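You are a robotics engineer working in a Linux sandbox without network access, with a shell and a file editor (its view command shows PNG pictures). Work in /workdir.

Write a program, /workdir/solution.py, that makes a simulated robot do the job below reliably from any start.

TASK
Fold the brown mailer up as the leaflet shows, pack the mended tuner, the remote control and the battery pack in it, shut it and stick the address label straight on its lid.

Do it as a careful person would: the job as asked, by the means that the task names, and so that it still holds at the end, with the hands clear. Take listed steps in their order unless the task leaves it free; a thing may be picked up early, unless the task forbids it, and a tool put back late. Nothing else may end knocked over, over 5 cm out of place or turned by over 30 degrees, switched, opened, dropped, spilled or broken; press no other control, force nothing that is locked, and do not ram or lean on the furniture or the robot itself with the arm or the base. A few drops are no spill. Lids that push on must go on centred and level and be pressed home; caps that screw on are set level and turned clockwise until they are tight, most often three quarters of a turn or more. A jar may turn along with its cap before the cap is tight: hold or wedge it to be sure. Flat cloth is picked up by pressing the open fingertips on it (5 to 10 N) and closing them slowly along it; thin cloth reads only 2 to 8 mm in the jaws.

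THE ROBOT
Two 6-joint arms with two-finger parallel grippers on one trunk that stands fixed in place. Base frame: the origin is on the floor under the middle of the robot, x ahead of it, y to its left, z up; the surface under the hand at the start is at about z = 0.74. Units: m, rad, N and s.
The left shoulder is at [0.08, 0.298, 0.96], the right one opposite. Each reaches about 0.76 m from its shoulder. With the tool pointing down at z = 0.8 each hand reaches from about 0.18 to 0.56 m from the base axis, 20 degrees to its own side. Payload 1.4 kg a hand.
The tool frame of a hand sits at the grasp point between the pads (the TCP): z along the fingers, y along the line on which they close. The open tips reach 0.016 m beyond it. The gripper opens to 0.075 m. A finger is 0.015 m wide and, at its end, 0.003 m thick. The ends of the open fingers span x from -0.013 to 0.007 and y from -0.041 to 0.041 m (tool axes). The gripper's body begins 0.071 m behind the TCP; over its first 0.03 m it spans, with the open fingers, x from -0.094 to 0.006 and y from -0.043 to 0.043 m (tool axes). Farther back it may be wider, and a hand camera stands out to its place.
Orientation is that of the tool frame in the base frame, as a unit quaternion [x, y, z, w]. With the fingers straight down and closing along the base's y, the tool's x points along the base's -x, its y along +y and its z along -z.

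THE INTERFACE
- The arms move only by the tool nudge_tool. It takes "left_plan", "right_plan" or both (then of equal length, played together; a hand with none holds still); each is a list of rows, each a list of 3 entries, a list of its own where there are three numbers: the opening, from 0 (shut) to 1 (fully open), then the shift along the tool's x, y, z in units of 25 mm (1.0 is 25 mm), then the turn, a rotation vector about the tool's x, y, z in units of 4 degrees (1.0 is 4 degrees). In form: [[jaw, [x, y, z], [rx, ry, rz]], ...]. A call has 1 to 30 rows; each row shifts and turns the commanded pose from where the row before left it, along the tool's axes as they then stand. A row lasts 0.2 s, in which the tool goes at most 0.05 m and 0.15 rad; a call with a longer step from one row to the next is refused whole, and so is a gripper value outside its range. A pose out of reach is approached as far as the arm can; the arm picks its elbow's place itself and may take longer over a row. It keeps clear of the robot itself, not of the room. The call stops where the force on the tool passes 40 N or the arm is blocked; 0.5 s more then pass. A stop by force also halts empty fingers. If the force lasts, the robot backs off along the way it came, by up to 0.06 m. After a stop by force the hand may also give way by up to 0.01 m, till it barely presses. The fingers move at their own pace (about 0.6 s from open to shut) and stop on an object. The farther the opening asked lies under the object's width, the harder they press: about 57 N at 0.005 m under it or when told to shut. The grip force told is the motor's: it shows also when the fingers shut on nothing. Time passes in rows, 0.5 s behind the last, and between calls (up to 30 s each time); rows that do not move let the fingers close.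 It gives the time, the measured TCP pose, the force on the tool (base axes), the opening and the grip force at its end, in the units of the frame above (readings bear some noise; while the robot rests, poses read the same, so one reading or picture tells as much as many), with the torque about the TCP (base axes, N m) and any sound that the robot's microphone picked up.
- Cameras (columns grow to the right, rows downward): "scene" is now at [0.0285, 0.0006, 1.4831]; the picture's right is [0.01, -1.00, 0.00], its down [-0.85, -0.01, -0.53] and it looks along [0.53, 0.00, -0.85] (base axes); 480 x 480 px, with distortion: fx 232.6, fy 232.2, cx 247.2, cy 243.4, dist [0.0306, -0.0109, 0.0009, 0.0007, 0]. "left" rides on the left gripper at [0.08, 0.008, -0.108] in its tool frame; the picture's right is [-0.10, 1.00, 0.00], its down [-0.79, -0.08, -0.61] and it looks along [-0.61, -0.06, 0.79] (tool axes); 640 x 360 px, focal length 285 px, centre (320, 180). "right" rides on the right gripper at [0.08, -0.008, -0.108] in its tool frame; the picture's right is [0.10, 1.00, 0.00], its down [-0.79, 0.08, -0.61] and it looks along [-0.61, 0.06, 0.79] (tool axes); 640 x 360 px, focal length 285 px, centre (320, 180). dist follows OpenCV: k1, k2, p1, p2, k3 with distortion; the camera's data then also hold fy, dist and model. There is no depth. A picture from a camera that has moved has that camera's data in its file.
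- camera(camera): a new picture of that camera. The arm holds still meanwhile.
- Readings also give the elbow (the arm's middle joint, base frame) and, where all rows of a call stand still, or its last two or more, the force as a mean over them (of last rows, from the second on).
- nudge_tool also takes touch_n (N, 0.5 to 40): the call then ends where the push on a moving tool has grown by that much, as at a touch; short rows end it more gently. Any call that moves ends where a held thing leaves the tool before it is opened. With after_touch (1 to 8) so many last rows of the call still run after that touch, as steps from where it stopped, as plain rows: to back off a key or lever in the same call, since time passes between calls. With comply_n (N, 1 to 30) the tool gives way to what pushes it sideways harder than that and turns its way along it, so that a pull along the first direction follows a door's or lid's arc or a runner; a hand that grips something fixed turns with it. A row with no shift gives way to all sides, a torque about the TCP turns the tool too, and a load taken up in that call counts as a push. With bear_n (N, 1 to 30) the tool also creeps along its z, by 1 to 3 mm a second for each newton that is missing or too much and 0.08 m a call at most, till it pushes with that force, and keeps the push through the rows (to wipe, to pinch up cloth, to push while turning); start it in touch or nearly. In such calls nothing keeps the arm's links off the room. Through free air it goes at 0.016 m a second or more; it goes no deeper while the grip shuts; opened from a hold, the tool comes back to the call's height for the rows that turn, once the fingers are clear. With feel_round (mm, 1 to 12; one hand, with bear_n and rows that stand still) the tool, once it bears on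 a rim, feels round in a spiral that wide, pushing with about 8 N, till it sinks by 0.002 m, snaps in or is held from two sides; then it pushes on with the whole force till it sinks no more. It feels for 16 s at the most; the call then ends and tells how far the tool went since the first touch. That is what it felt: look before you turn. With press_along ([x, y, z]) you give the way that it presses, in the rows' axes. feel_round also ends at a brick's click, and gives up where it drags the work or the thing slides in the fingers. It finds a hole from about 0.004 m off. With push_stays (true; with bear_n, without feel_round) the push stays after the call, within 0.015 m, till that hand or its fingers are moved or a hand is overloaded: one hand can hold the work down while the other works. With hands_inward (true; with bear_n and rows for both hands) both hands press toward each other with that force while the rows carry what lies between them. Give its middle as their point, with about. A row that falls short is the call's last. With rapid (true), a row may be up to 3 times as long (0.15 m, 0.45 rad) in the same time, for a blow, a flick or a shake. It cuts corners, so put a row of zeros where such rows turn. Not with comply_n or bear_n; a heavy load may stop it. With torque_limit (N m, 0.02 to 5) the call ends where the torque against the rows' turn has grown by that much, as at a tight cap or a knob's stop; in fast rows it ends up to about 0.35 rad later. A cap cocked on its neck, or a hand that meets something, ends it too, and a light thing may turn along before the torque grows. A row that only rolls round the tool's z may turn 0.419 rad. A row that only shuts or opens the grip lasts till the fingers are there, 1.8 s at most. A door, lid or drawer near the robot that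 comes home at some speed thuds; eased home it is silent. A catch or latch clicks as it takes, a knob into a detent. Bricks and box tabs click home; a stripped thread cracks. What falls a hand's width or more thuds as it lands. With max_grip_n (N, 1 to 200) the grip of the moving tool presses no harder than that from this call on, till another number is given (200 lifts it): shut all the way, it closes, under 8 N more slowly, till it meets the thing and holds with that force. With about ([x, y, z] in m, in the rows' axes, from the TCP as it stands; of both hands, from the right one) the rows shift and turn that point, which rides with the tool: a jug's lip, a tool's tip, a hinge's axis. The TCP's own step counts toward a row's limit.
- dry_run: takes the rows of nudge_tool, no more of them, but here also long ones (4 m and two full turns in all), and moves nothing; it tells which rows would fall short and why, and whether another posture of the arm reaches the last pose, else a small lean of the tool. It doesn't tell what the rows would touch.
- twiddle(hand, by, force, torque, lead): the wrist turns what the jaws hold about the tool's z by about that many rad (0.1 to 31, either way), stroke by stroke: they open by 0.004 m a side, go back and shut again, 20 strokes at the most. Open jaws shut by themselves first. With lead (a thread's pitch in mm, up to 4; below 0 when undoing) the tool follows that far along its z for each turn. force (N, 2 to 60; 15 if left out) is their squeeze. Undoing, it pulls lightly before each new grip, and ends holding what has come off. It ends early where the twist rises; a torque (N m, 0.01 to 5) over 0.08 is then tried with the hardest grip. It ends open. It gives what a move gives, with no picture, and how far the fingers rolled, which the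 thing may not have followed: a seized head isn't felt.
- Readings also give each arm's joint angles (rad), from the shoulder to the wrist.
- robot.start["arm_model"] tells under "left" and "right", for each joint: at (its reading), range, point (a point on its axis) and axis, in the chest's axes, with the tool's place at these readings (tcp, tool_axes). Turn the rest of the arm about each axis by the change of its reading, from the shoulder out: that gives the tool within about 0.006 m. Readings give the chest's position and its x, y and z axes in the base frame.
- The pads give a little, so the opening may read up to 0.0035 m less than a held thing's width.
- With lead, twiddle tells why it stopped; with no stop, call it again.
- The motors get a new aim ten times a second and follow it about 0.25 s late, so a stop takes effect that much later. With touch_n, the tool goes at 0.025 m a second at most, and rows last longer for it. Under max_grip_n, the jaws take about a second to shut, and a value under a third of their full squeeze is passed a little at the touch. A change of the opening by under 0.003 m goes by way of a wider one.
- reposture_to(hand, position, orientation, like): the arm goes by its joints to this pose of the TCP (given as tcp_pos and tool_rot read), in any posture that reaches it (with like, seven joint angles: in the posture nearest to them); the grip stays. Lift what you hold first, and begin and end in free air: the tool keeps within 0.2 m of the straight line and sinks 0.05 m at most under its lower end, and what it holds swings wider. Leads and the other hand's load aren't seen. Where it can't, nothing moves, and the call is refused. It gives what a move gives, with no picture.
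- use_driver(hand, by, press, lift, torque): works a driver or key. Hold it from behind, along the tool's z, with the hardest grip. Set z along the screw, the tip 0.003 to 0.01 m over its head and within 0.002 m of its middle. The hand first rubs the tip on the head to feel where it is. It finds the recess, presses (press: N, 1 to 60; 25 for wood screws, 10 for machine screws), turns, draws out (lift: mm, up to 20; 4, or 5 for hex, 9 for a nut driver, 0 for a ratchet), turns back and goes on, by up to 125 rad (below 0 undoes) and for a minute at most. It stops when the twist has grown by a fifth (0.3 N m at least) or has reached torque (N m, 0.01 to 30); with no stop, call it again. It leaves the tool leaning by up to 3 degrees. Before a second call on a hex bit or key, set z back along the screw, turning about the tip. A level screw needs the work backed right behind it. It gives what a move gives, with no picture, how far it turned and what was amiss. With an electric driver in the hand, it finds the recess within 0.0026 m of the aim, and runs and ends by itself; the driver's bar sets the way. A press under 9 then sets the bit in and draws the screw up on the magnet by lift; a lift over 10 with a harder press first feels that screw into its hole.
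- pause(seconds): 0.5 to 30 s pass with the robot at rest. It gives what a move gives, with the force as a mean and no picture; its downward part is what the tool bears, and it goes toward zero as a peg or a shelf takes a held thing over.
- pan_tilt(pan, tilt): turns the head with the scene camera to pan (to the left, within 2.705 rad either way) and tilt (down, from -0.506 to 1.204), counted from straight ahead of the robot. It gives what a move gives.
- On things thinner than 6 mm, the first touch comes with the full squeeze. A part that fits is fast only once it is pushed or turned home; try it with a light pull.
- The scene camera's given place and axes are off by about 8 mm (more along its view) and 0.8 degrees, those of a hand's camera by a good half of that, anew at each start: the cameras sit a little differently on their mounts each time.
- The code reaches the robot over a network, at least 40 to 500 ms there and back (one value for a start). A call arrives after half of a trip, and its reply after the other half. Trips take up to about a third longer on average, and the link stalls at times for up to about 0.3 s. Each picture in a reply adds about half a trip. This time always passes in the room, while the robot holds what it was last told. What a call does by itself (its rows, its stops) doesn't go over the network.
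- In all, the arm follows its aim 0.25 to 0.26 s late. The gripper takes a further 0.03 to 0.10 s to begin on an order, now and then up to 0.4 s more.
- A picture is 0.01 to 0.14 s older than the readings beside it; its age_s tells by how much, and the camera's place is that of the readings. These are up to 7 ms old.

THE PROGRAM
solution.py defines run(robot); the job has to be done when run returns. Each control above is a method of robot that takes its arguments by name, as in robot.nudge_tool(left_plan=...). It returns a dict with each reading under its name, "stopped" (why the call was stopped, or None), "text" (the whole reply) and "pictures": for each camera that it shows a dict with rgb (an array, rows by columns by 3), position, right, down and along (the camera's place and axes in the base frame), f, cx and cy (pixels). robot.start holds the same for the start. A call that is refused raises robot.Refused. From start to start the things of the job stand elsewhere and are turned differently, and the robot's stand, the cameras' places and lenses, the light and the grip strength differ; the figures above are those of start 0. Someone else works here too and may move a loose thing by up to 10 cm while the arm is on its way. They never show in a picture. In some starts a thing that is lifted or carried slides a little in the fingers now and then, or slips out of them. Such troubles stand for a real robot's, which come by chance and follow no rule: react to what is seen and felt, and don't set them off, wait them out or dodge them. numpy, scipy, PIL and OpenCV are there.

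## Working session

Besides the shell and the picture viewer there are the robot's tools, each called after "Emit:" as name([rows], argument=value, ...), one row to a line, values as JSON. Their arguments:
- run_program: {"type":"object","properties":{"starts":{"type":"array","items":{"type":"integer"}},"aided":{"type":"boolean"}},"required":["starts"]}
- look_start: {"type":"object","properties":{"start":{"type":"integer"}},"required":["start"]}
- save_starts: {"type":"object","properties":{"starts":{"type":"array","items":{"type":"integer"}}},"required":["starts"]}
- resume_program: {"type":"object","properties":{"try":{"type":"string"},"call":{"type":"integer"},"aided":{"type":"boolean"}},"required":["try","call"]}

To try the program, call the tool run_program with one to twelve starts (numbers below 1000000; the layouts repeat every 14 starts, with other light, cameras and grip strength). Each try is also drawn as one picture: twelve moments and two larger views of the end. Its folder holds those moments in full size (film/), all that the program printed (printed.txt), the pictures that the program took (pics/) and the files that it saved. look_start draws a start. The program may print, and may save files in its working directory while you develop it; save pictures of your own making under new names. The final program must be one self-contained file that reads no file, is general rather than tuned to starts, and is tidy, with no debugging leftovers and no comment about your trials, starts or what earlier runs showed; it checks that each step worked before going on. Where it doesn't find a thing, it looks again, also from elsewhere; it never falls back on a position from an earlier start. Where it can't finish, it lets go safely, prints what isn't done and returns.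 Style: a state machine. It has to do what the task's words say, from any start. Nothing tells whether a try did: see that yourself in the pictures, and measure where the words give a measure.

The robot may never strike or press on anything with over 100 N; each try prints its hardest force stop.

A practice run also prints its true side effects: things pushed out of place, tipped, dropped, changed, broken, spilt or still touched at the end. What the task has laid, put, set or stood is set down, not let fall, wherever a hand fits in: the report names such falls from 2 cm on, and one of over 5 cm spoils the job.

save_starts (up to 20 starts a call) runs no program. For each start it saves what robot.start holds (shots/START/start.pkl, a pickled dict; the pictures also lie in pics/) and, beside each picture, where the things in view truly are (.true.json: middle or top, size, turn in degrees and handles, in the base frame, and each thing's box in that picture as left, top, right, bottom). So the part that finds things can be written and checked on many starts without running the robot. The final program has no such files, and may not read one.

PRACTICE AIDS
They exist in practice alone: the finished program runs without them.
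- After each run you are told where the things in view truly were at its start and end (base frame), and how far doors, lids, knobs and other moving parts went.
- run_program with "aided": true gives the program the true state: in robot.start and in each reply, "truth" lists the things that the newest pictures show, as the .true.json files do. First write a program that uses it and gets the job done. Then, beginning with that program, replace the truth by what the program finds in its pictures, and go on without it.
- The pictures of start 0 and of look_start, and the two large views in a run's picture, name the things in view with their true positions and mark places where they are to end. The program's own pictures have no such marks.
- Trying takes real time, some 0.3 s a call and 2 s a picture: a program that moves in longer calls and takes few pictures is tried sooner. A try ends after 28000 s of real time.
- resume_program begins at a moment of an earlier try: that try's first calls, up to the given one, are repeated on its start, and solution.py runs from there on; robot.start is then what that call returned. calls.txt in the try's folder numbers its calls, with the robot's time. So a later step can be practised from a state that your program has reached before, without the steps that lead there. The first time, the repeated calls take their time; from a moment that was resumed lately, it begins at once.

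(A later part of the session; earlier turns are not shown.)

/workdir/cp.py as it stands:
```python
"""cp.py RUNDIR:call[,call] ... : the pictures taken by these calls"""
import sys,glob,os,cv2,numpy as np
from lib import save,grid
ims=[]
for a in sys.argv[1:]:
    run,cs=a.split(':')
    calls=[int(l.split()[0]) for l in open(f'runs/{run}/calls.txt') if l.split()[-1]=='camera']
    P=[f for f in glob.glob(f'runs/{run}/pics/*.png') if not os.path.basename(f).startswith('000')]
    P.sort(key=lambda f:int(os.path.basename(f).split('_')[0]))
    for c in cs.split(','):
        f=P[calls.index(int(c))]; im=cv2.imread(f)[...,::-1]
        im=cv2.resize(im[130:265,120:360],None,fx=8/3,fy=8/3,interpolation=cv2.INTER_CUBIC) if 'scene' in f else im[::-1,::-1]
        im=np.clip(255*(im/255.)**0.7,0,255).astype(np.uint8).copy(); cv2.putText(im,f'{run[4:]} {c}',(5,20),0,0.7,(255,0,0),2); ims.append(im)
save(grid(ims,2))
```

View /workdir/runs/128_start157/film.png

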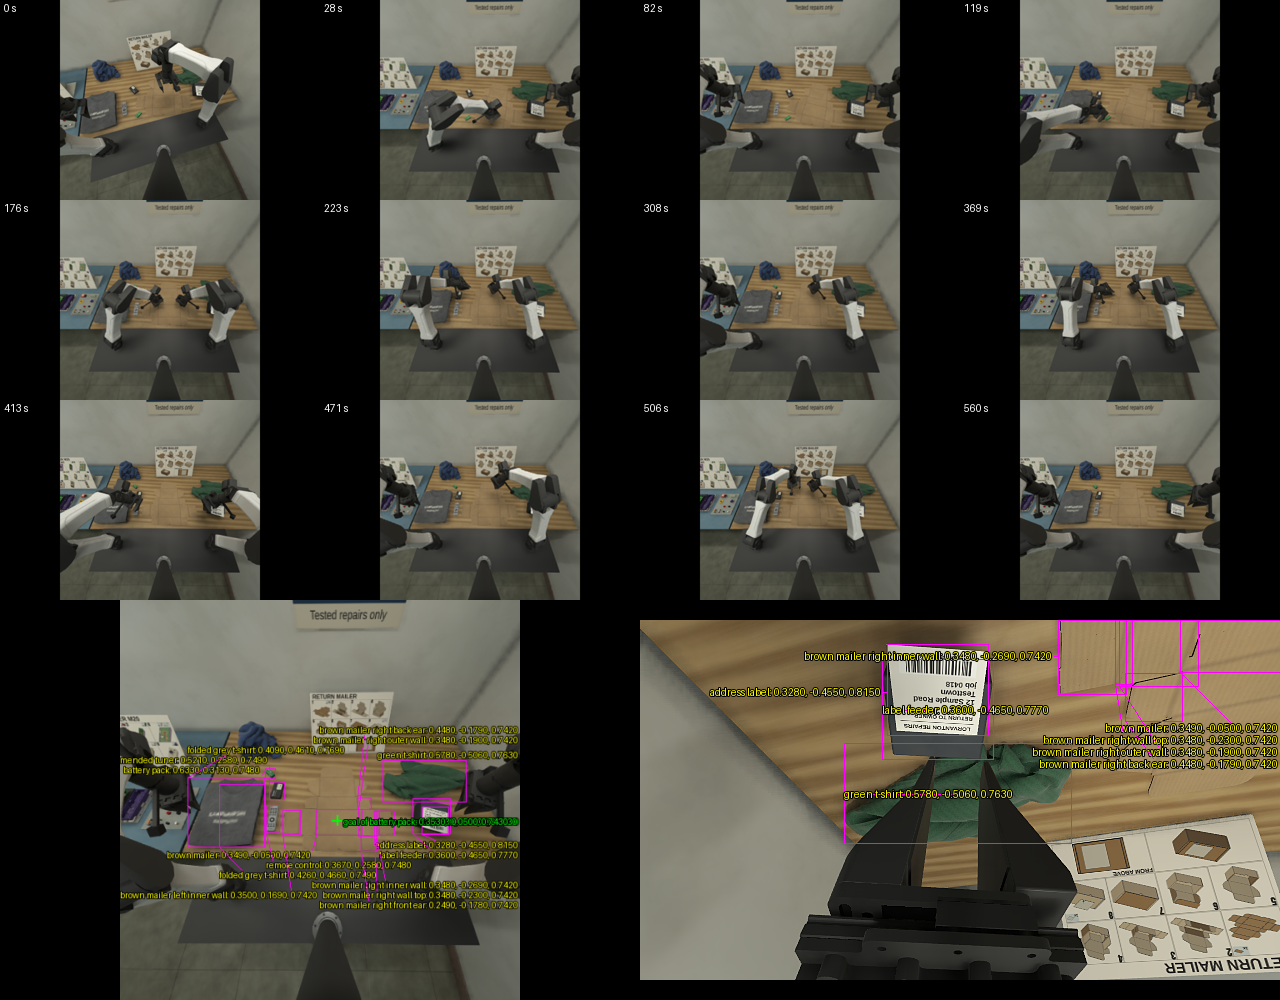

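View /workdir/runs/128_start174/film.png

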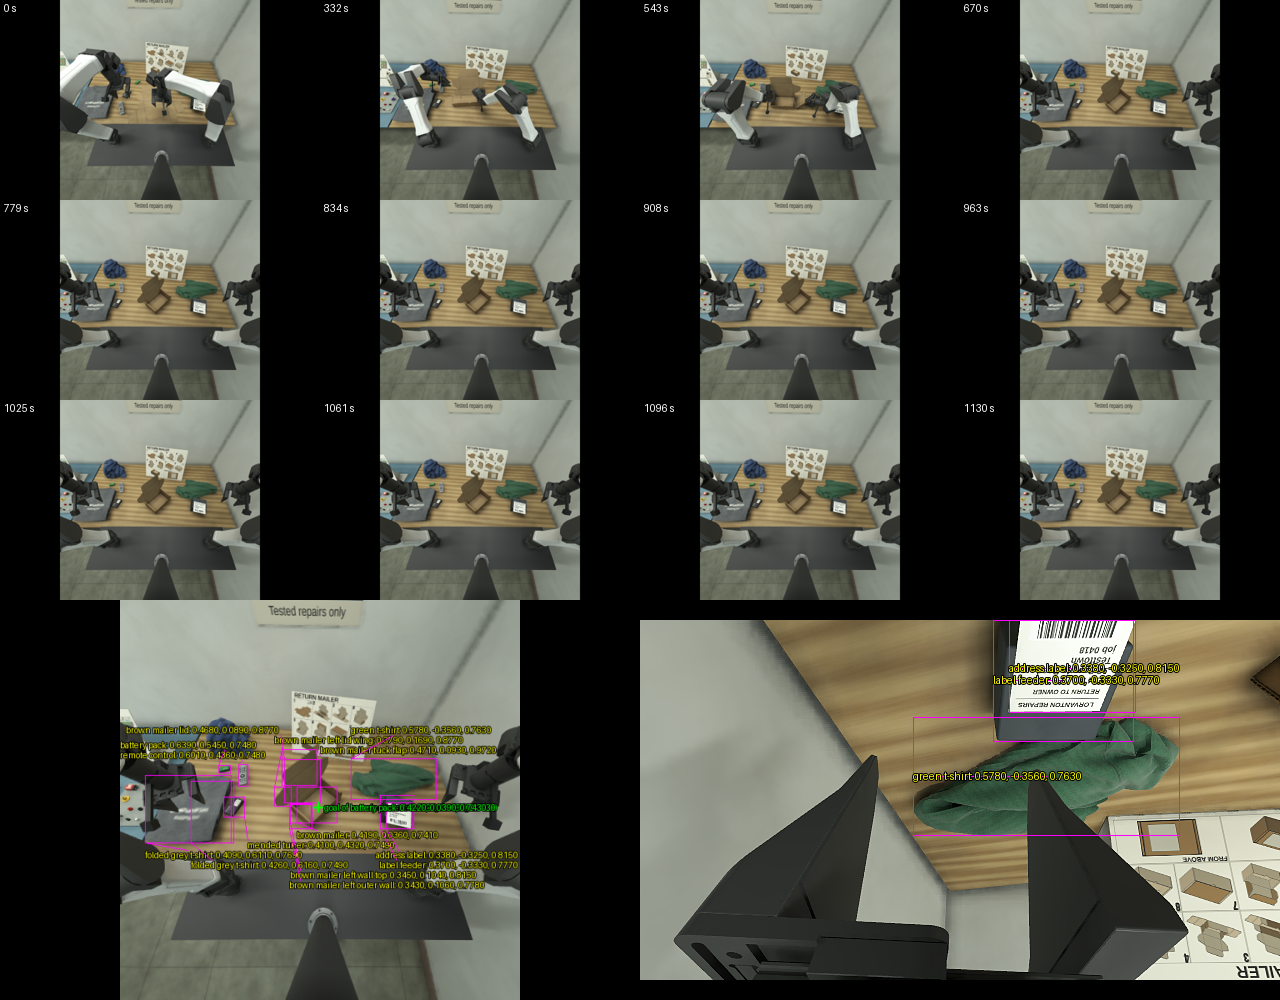

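```bash
cd /workdir && awk '$2>660 && $2<740' runs/128_start174/calls.txt | tr '\n' ';'; echo; awk '$2>75 && $2<190' runs/128_start157/calls.txt | grep -v nudge | tr '\n' ';'; python3 cp.py 128_start157:102,103,117,118,132,133,161,162; cp v/a.png v/b157.png; cat tv.py | head -60
```

```text
484 661.7 s nudge_tool;485 662.7 s pause;486 662.8 s camera;487 665.1 s nudge_tool;488 666.1 s pause;489 666.2 s camera;490 668.4 s nudge_tool;491 669.4 s pause;492 669.5 s camera;493 671.7 s nudge_tool;494 672.8 s pause;495 672.8 s camera;496 676.0 s nudge_tool;497 677.1 s pause;498 677.1 s camera;499 679.9 s nudge_tool;500 681.0 s pause;501 681.0 s camera;502 683.3 s nudge_tool;503 684.4 s pause;504 684.4 s camera;505 686.6 s nudge_tool;506 687.6 s pause;507 687.7 s camera;508 689.9 s nudge_tool;509 691.0 s pause;510 691.0 s camera;511 694.3 s nudge_tool;512 695.3 s pause;513 695.4 s camera;514 698.2 s nudge_tool;515 699.3 s pause;516 699.3 s camera;517 701.6 s nudge_tool;518 702.6 s pause;519 702.7 s camera;520 704.9 s nudge_tool;521 706.0 s pause;522 706.0 s camera;523 708.1 s nudge_tool;524 709.2 s pause;525 709.2 s camera;526 712.5 s nudge_tool;527 713.6 s pause;528 713.6 s camera;529 716.5 s nudge_tool;530 717.5 s pause;531 717.6 s camera;532 719.9 s nudge_tool;533 720.9 s pause;534 721.0 s camera;535 723.2 s nudge_tool;536 724.2 s pause;537 724.3 s camera;538 726.4 s nudge_tool;539 727.4 s pause;540 727.5 s camera;541 730.8 s nudge_tool;542 731.8 s pause;543 731.9 s camera;544 734.7 s nudge_tool;545 735.7 s pause;546 735.8 s camera;547 738.0 s nudge_tool;548 739.0 s pause;549 739.0 s camera;
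43 81.8 s pause;44 82.0 s camera;46 89.3 s pause;47 89.7 s camera;58 120.5 s pause;59 120.8 s camera;70 145.5 s pause;71 145.8 s camera;72 146.2 s camera;73 146.6 s camera;81 161.7 s pause;82 162.1 s camera;83 162.4 s camera;84 162.9 s camera;86 165.9 s pause;87 166.2 s camera;88 166.6 s camera;89 167.0 s camera;96 179.8 s pause;97 180.0 s camera;98 180.4 s camera;99 180.8 s camera;101 186.1 s pause;102 186.4 s camera;103 186.8 s camera;104 187.2 s camera;from lib import *
import lib
def load(b):
    j,views,loose,tr=thaw(b)
    parts=[SLAB]+j.left.parts()+j.right.parts()
    for v in views:
        v.rgb=cv2.imdecode(v.rgb,1); v.robot=grown(silhouette(v,parts),8 if isinstance(v,HandView) else 3)&(v.rgb[...,0]<1.5*v.rgb[...,2]+10)
    return j,views,loose,tr
def truth(j,tr):
    t=tr['brown mailer'];f=dict(j.folds)
    for k in f:
        if true_name(k) in tr: f[k]=tr[true_name(k)]['now']
    B=Frame([*t['centre'][:2],TABLE],t['yaw']+90)
    return B,f
def draw(v,B,f,col=(0,255,0),im=None):
    if im is None:
        im=np.clip(v.rgb*1.25,0,255).astype(np.uint8);im[v.robot]//=2
    S=Shape(f);p=S.points[S.seen_from(B.into(v.p),*[np.ones(len(S.points),bool)][:S.seen_from.__code__.co_argcount-2])];uv=v.project(B.out(p));uv=uv[v.inside(uv,2)].round().astype(int)
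    im[uv[:,1],uv[:,0]]=col
    if isinstance(v,HandView): im[uv[:,1]+1,uv[:,0]]=col;im[uv[:,1],uv[:,0]+1]=col;im[uv[:,1]+1,uv[:,0]+1]=col
    return im
def row(views,ims,B):
    c=views[2].project(B.out((0.04,0,0.05))).astype(int)
    return np.hstack([ims[0][::-1,::-1],ims[1][::-1,::-1],cv2.resize(ims[2][c[1]-60:c[1]+60,c[0]-90:c[0]+90],None,fx=3,fy=3,interpolation=cv2.INTER_CUBIC)])
def scene_cal(run):
    p=sorted(lib._g.glob(f'/workdir/runs/{run}/pics/*_scene.png'))[1]
    d=json.load(open(p[:-3]+'json'));d['rgb']=cv2.imread(p)[...,::-1];v=View(d)
    B=thaw(next(looks(run))[2])[0].box
    assert read_blank(v,B)
    return v.p,v.R
def cal_views(run):
    calls=[int(l.split()[0].strip('.:')) for l in open(f'/workdir/runs/{run}/calls.txt') if 'camera' in l and l.split()[0].strip('.:').isdigit()]
    pics=sorted(lib._g.glob(f'/workdir/runs/{run}/pics/*.png'))[3:]
    j=thaw(next(looks(run))[2])[0];views=[]
    for n,p in list(zip(calls,pics))[1:13]:
        d=json.load(open(p[:-3]+'json'));d['rgb']=cv2.imread(p)[...,::-1].copy();h=p.split('_')[-1][:-4]
        v=HandView(d,thaw(stored(run,n))[0].arms[h]);v.arm=j.arms[h];v.place();views.append(v)
    return j,views

def prepared(run):
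    c=f'/tmp/cal_{run}.pkl'
    if not os.path.exists(c):
        j=thaw(next(looks(run))[2])[0]
        pickle.dump(getattr(j,'head',None) or scene_cal(run),open(c,'wb'))
    head=pickle.load(open(c,'rb'))
    for n,tag,b in looks(run):
        j,views,loose,tr=load(b);views[2].p,views[2].R=head;B,f=truth(j,tr);B=Frame(B.o+[*j.bias[0],0],B.yaw)
        yield n,tag,j,views,loose,tr,B,f
def track(j,M,loose):
    loose={'back':6,**{k:{'back':12,'front':12,'lid':18}.get(k,32) for k in loose}} if not isinstance(loose,dict) else loose
    B,f=search_mailer(M,j.box,j.folds,loose)
    return fit_mailer(M,B,f)
```

View /workdir/v/b157.png

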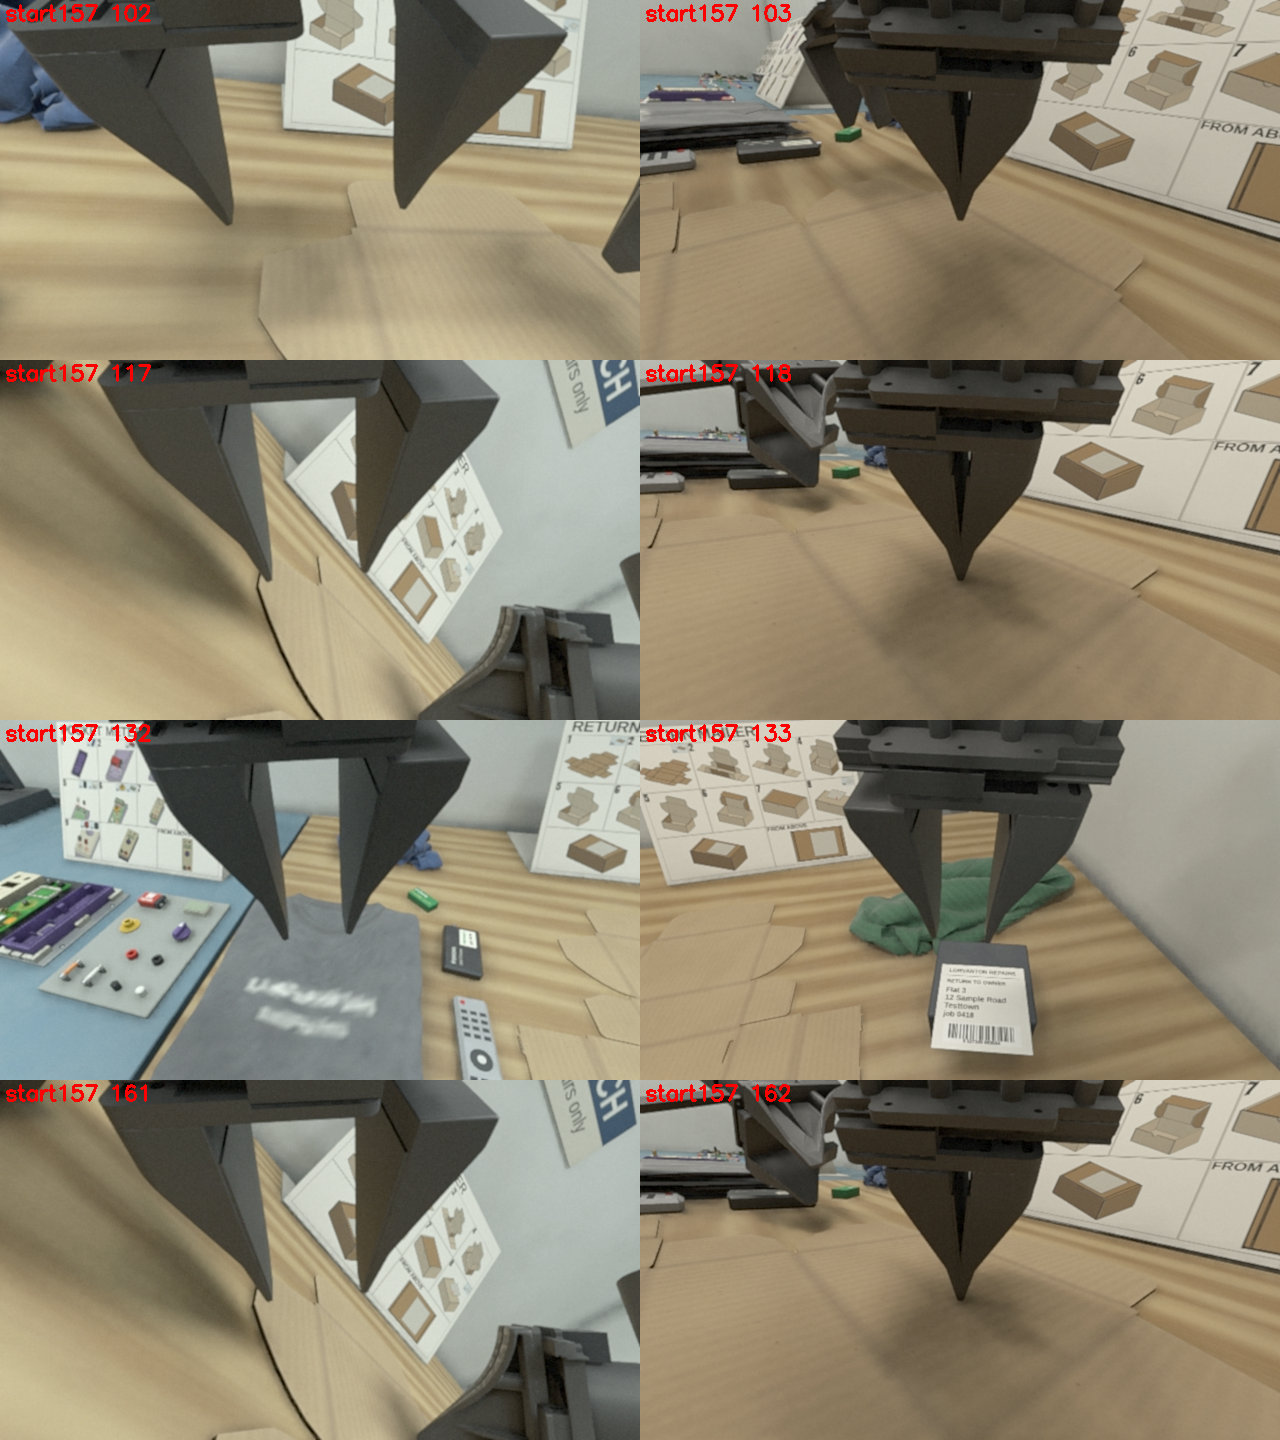

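```bash
cd /workdir && awk '$2>640 && $2<662' runs/128_start174/calls.txt | tr '\n' ';'; python3 cp.py 128_start174:486,489,492,495,498,501,504,507; cp v/a.png v/b174.png; ls runs/128_start174/pics | grep png | sed -n '150,175p' | tr '\n' ' '; cat runs/128_start174/pics/$(ls runs/128_start174/pics | grep left.json | sed -n 20p); cat lk.py lib.py | head -90
```

```text
467 640.1 s pause;468 640.2 s camera;469 643.1 s nudge_tool;470 644.2 s pause;471 644.2 s camera;472 646.5 s nudge_tool;473 647.5 s pause;474 647.6 s camera;475 649.9 s nudge_tool;476 650.9 s pause;477 651.0 s camera;478 653.3 s nudge_tool;479 654.3 s pause;480 654.4 s camera;481 657.7 s nudge_tool;482 658.7 s pause;483 658.9 s camera;484 661.7 s nudge_tool;479_scene.png 482_left.png 485_left.png 488_scene.png 491_left.png 494_scene.png 497_left.png 500_left.png 503_scene.png 506_left.png 509_scene.png 512_left.png 515_left.png 518_scene.png 521_left.png 524_scene.png 527_left.png 530_left.png 533_scene.png 536_left.png 539_scene.png 542_left.png 545_left.png 548_scene.png 551_left.png 554_scene.png {"position": [0.3928, 0.2441, 0.8378], "right": [0.9907, -0.0832, 0.1076], "down": [-0.127, -0.2825, 0.9508], "along": [-0.0487, -0.9557, -0.2905], "f": 285.3, "cx": 320.0, "cy": 180.0, "age_s": 0.039}"""lk.py RUN:call:lrs ... : plain pictures of looks"""
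from tv import *
ims=[]
for a in sys.argv[1:]:
    r,c,w=a.split(':')
    for n,tag,b in looks(r):
        if n==int(c):
            j,views,loose,tr=load(b);c=views[2].project(j.box.out((0.02,0,0.05))).astype(int)
            for k in w: ims.append(np.clip(255*({'l':views[0].rgb[::-1,::-1],'r':views[1].rgb[::-1,::-1],'s':cv2.resize(views[2].rgb[c[1]-45:c[1]+45,c[0]-80:c[0]+80],None,fx=4,fy=4,interpolation=cv2.INTER_CUBIC)}[k]/255.)**0.7,0,255).astype(np.uint8))
            break
save(grid(ims,2))
"""offline access to the program's code: from lib import *"""
import os,sys
os.makedirs('/tmp/lib',exist_ok=True); _d=os.getcwd(); os.chdir('/tmp/lib')
import glob as _g
_src=''.join(open(os.environ.get('TRACK',f) if f.endswith('d_track.py') else f).read() for f in sorted(_g.glob('/workdir/src/[a-z]_*.py'))+['/workdir/src/dev.py'])
for _a in os.environ.get('SUBS','').split(';;'):
    if _a: _x,_y=_a.split('=>'); assert _x in _src,_x; _src=_src.replace(_x,_y)
exec(compile(_src,'src','exec')); os.chdir(_d); print=_print
def save(img,name='/workdir/v/a.png'):
    if os.path.exists(name): os.remove(name)
    cv2.imwrite(name,np.ascontiguousarray(img[...,::-1]) if img.ndim==3 else img)
def grid(ims,cols):
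    h=max(i.shape[0] for i in ims);w=max(i.shape[1] for i in ims);rows=-(-len(ims)//cols)
    o=np.zeros((rows*h,cols*w,3),np.uint8)
    for k,i in enumerate(ims):
        if i.ndim==2:i=np.dstack([i]*3)
        o[k//cols*h:k//cols*h+i.shape[0],k%cols*w:k%cols*w+i.shape[1]]=i
    return o
import json
def shot(n):
    st=pickle.load(open(f'/workdir/shots/{n}/start.pkl','rb'));T={}
    for c in ['scene','left','right']:
        for t in json.load(open(f'/workdir/shots/{n}/pics/000_{c}.true.json'))['things']: T[t['name']]=t
    t=T['brown mailer'];return st,T,Frame([*t['centre'][:2],0.74],t['yaw']+90)
def topview(v,B,us,vs,step,z=0.0):
    u,w=np.meshgrid(np.arange(us[1],us[0],-step),np.arange(vs[1],vs[0],-step),indexing='ij')
    return v.warp(B.out(np.stack([u,w,np.full_like(u,z)],-1))).copy()
def looks(run):
    f=open(f'/workdir/runs/{run}/looks.pkl','rb')
    while f.peek(1): yield pickle.load(f)
```

View /workdir/v/b174.png

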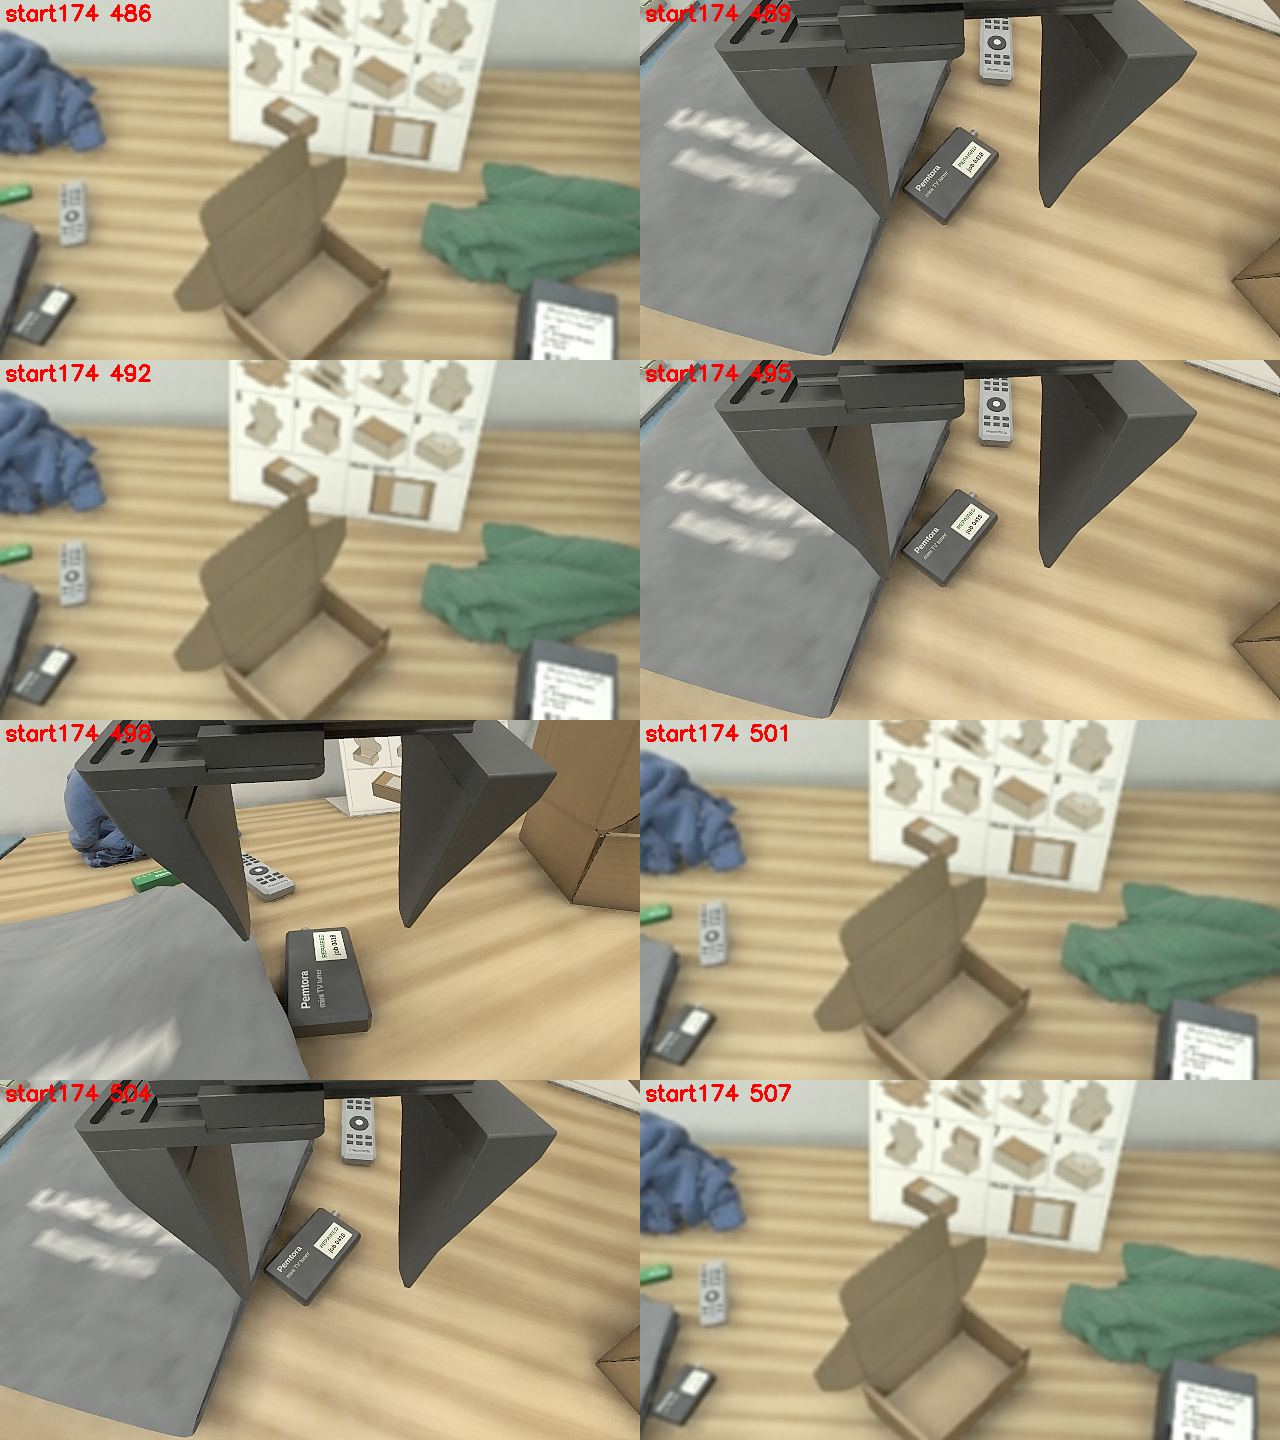

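Emit:
save_starts(starts=[157,174])

```text
shots/157: start.pkl, pics/000_scene.true.json, pics/000_right.true.json, pics/000_left.true.json
shots/174: start.pkl, pics/000_scene.true.json, pics/000_right.true.json, pics/000_left.true.json
```

```bash
cd /workdir && cat src/d_track.py && grep -n "class HandView" -A32 src/c_blank.py
```

```text
# ---------------------------------------------------------------- following the mailer by its edges

SLAB = corners((0.0, -0.4, 0.88), (0.152, 0.4, 0.892))  # the beam that carries the arms
HINGED = list(PANELS)[1:]
DIRECTIONS = 12
NEAR_MOVES = np.mgrid[-21:22:3, -18:19:3, -9:10:1.5].reshape(3, -1).T  # mm along u and v, degrees
FAR_MOVES = np.mgrid[-110:111:5, -110:111:5, -24:25:3].reshape(3, -1).T


def hangs_on(panel, hinge):
    return panel is not None and (panel == hinge or hangs_on(PANELS[panel][0], hinge))


def edge_table(spacing=0.007):
    """Points along each panel's outline, each with the piece of outline that it stands for; a hinge counts once."""
    table = {}
    for name in HINGED:
        outline = PANELS[name][3]
        hinges = [(hinge, axis) for parent, hinge, axis, _ in PANELS.values() if parent == name]
        pieces = []
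        for a, b in zip(outline, np.roll(outline, -1, 0)):
            n = int(np.linalg.norm(b - a) / spacing)
            if n > 1 and not any(np.linalg.norm(np.cross((a + b) / 2 - hinge, axis)) < 1e-4 for hinge, axis in hinges):
                pieces += [(a + (b - a) * (i + 0.5) / n, (b - a) / n) for i in range(n)]
        table[name] = np.array(pieces)
    return table


def edge_filter(angle):
    """An even and an odd filter for an edge of one direction, as one complex kernel."""
    y, x = np.mgrid[-5:6, -5:6]
    along, across = x * np.cos(angle) + y * np.sin(angle), y * np.cos(angle) - x * np.sin(angle)
    window, wave = np.exp(-0.5 * ((along / 3.5) ** 2 + (across / 1.2) ** 2)), np.exp(1.3j * across)
    return (window * (wave - np.average(wave, weights=window)) / window.sum()).astype(np.complex64)


EDGES = edge_table()
EDGE_TURNS_ON = np.array([[hangs_on(name, hinge) for hinge in HINGED] for name in HINGED for _ in EDGES[name]])
EDGE_FILTERS = [edge_filter(np.pi * k / DIRECTIONS) for k in range(DIRECTIONS)]


def grown(mask, radius):
    return cv2.dilate(mask.astype(np.uint8), cv2.getStructuringElement(cv2.MORPH_ELLIPSE, (2 * radius + 1,) * 2)) > 0


def silhouette(view, parts):
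    """Where convex parts lie in a picture."""
    mask = np.zeros(view.rgb.shape[:2], np.uint8)
    for part in parts:
        ahead = part[(part - view.p) @ view.R[:, 2] > 0.02]
        if len(ahead) > 2 and np.linalg.norm(part - view.p, axis=1).min() > 0.04:
            cv2.fillConvexPoly(mask, cv2.convexHull(view.project(ahead).round().astype(np.int32)), 1)
    return mask > 0


class Shape:
    """The edges of the mailer with given folds, in its own axes."""

    def __init__(self, folds):
        self.placed = {name: placement(name, folds) for name in PANELS}
        edges = np.concatenate([EDGES[name] @ self.placed[name][0].T + [self.placed[name][1], np.zeros(3)] for name in HINGED])
        self.points, self.pieces = edges[:, 0], edges[:, 1]

    def seen_from(self, eye, which):
        """The numbers of those among the edge points that no panel hides."""
        points = self.points[which]
        rays = (eye - points) / np.linalg.norm(eye - points, axis=1, keepdims=True)
        hidden = np.zeros(len(points), bool)
        for name, (R, t) in self.placed.items():
            starts, ways, outline = (points - t) @ R, rays @ R, PANELS[name][3]
            distance = (CARD / 2 - starts[:, 2]) / (ways[:, 2] + 1e-9)
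            inward = np.diff(outline, axis=0, append=outline[:1])[:, [1, 0, 2]] * [-1, 1, 0]
            sides = (starts + distance[:, None] * ways) @ inward.T > (outline * inward).sum(1)
            hidden |= (distance > 0.002) & (sides.all(1) | ~sides.any(1))
        return np.flatnonzero(which)[~hidden]

    def motions(self, k):
        """How edge points move for a millimetre along u and v, and for a degree of yaw and of each fold."""
        axes = np.array([Z] + [self.placed[name][0] @ PANELS[name][2] for name in HINGED])
        pivots = np.array([np.zeros(3)] + [self.placed[name][0] @ PANELS[name][1] + self.placed[name][1] for name in HINGED])
        turns = np.cross(np.radians(axes), self.points[k, None] - pivots) * np.c_[np.ones(len(k)), EDGE_TURNS_ON[k]][..., None]
        return np.concatenate([np.broadcast_to([0.001 * X, 0.001 * Y], (len(k), 2, 3)), turns], 1)


class EdgeMap:
    """How much each pixel of a picture speaks for an edge of card in each direction."""

    def __init__(self, view):
        self.view, self.scale = view, 0.5 if isinstance(view, HandView) else 1.0

        def small(image):
            return cv2.resize(image.astype(np.float32), None, fx=self.scale, fy=self.scale, interpolation=cv2.INTER_AREA)

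        grey = np.log(small(view.rgb) @ np.float32([0.3, 0.4, 0.3]) + 20)
        energy = np.array([cv2.filter2D(grey, -1, f.real.copy()) ** 2 + cv2.filter2D(grey, -1, f.imag.copy()) ** 2 for f in EDGE_FILTERS])
        self.open = ~grown(small(view.robot) > 0.3, 3)
        self.open[:2] = self.open[-2:] = self.open[:, :2] = self.open[:, -2:] = False
        card = grown(small(brownness(view.rgb) | (view.rgb.max(-1) < 70)) > 0.5, 2)
        self.strength = energy / (cv2.dilate(energy.max(0), np.ones((3, 3))) + 0.008 ** 2) * (self.open & card)
        self.votes = np.array([cv2.GaussianBlur(s, (0, 0), 1.0) - 0.7 * cv2.blur(s, (15, 15)) for s in self.strength])
        self.votes -= self.open * np.where(card, 0.03, 0.3)

    def pixels(self, points):
        return (self.view.project(points) + 0.5) * self.scale - 0.5

    def trace(self, frame, shape, which):
        """The edge points in view: their numbers, pixels, directions (rad) and weights."""
        k = shape.seen_from(frame.into(self.view.p), which)
        pixels = self.pixels(frame.out(shape.points[k]))
        piece = self.pixels(frame.out(shape.points[k] + shape.pieces[k])) - pixels
        near = self.view.inside(pixels / self.scale, -40) & ((frame.out(shape.points[k]) - self.view.p) @ self.view.R[:, 2] > 0.06)
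        return k[near], pixels[near], np.arctan2(piece[near, 1], piece[near, 0]), np.minimum(np.linalg.norm(piece[near], axis=1) / 3, 1)

    def at(self, layers, pixels, angles):
        x, y = [np.clip(pixels[..., i] + 0.5, 0, n - 1).astype(int) for i, n in enumerate(self.open.shape[::-1])]
        return layers[np.rint(angles * DIRECTIONS / np.pi).astype(int) % len(layers), y, x]

    def score(self, frame, shape, which, moves):
        """The votes for some of the edges, for each move (mm along u and v, degrees) of the mailer from a frame."""
        k, _, angles, weights = self.trace(frame, shape, which)
        turns, index = np.unique(moves[:, 2], return_inverse=True)
        turned = np.array([Frame(frame.o, frame.yaw + turn).out(shape.points[k]) for turn in turns], np.float32)
        shifts = (0.001 * moves[:, :2] @ frame.R.T[:2]).astype(np.float32)
        return self.at(self.votes, self.pixels(turned[index] + shifts[:, None]), angles) @ weights


def moved(frame, move):
    return Frame(frame.out([0.001 * move[0], 0.001 * move[1], 0]), frame.yaw + move[2])


def search_mailer(maps, frame, folds, loose, moves=NEAR_MOVES):
    """Tries moves from a frame and, for the best ones, all angles of the loose folds, given as {panel: degrees either way}."""
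    def turning_on(hinges):
        return EDGE_TURNS_ON[:, [HINGED.index(hinge) for hinge in hinges]].any(1)

    def score(trial, which):
        shape = Shape({**folds, **trial})
        under_table = (shape.points[which, 2] < -0.003).any()
        return sum(edges.score(frame, shape, which, moves) for edges in maps) - 100 * under_table

    sparse = np.arange(len(EDGE_TURNS_ON)) % 2 == 0
    total = 2 * score({}, ~turning_on(loose) & sparse) - 1.5 * np.minimum(np.linalg.norm(moves / [10, 10, 5], axis=1), 4)
    best = np.union1d(np.argsort(-total)[:60], np.argsort(-total - 2 * score({}, turning_on(loose) & sparse))[:40])
    moves, total, folds = moves[best], total[best], dict(folds)
    for hinge in sorted(loose, key=HINGED.index):
        angles = folds[hinge] + loose[hinge] * np.linspace(-1, 1, 2 * int(max(min(loose[hinge] / 1.5, 8), loose[hinge] / 3.5)) + 1)
        angles = np.unique(np.clip(angles, -20, 120))
        which = turning_on([hinge]) & ~turning_on([other for other in loose if other != hinge and hangs_on(other, hinge)])
        scores = np.array([score({hinge: angle}, which) - 2.5 * abs(angle - folds[hinge]) / min(loose[hinge], 45) for angle in angles])
        total = total + scores.max(0)
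        folds[hinge] = angles[scores[:, total.argmax()].argmax()]
    return moved(frame, moves[total.argmax()]), folds


def fit_mailer(maps, frame, folds):
    """Draws place and folds to the nearest edges seen. Gives them, and the share of the edges in view that were found."""
    offsets = np.arange(-3, 4)
    spread = np.r_[6, 6, 3, np.full(len(HINGED), 7), np.full(2 * len(maps), 0.5)]
    state, n = np.zeros(len(spread)), 3 + len(HINGED)

    def result():
        return moved(frame, state[:3]), {name: folds[name] + change for name, change in zip(HINGED, state[3:n])}

    for reach in (2.5, 1.5, 1.2):
        place, shape = result()[0], Shape(result()[1])
        rows, misses, weights, in_view = [], [], [], 1e-6
        for i, edges in enumerate(maps):
            k, pixels, angles, weight = edges.trace(place, shape, np.ones(len(shape.points), bool))
            across = np.c_[-np.sin(angles), np.cos(angles)]
            J = np.zeros((len(k), len(state)))
            J[:, :n] = ((edges.pixels(place.out(shape.points[k, None] + shape.motions(k))) - pixels[:, None]) * across[:, None]).sum(-1)
            J[:, n + 2 * i:n + 2 * i + 2] = across
            pixels = pixels + state[n + 2 * i:n + 2 * i + 2]
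            found = edges.at(edges.strength, pixels[:, None] + offsets[:, None] * across[:, None], angles[:, None]) * np.exp(-0.15 * (offsets / reach) ** 2)
            rows.append(J)
            misses.append(found ** 3 @ offsets / ((found ** 3).sum(1) + 1e-9) + J @ state)
            weights.append(weight * found.max(1) ** 2)
            in_view += weight @ edges.at(edges.open[None], pixels, angles)
        J, misses, weights = map(np.concatenate, (rows, misses, weights))
        for _ in range(4):
            fitting = weights / (1 + (1.5 * (J @ state - misses) / reach) ** 4)
            state = np.linalg.solve(J.T * fitting @ J + 4 * np.diag(spread ** -2.0), J.T * fitting @ misses)
    return *result(), fitting.sum() / in_view


def track_mailer(views, frame, folds, loose):
    """The mailer's frame and folds and how well they fit; where they fit badly nearby, the last view is searched far around."""
    maps = [EdgeMap(view) for view in views]
    near = fit_mailer(maps, *search_mailer(maps, frame, folds, loose))
    if near[2] > 0.33:
        return near
    elsewhere = search_mailer(maps[-1:], frame, folds, {}, FAR_MOVES)[0]
    far = fit_mailer(maps, *search_mailer(maps, elsewhere, folds, loose))
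    return far if far[2] > near[2] + 0.04 else near
179:class HandView(View):
180-    """A hand camera's picture, placed by the arm's corrected geometry."""
181-    doubt = (0.015, 0.06)
182-
183-    def __init__(self, picture, arm):
184-        super().__init__(picture)
185-        p, R, _ = arm.fk(arm.q)
186-        self.arm, self.q, self.width = arm, arm.q - PLAY * arm.way, arm.width
187-        self.on_tool = R.T @ (self.p - p), R.T @ self.R
188-        self.place()
189-
190-    def mounted(self):
191-        return self.on_tool[0] + self.arm.mount[:3], expm(self.arm.mount[3:]) @ self.on_tool[1]
192-
193-    def place(self):
194-        p, R, _ = self.arm.true_fk(self.q)
195-        place, axes = self.mounted()
196-        self.p, self.R = p + R @ place, R @ axes
197-
198-
199-def finger_corners(width):
200-    return np.array([[0.0065, s * (width / 2 + 0.0012), 0.0] for s in (1, -1)])
201-
202-
203-def find_fingertips(views):
204-    """Pixels of the two fingers' corners, from pictures with the same opening."""
205-    view = views[0]
206-    grey = np.percentile([v.rgb[..., 0] for v in views], 70, axis=0).astype(np.float32)
207-    found = []
208-    for x, y in view.project(finger_corners(view.width), *view.mounted()).astype(int):
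209-        patch = cv2.resize(grey[y - 20:y + 20, x - 20:x + 20], None, fx=4, fy=4, interpolation=cv2.INTER_CUBIC)
210-        labels, _ = ndimage.label(patch < (np.percentile(patch, 2) + np.percentile(patch, 70)) / 2)
211-        rows, columns = np.nonzero(labels == np.bincount(labels[labels > 0]).argmax())
```

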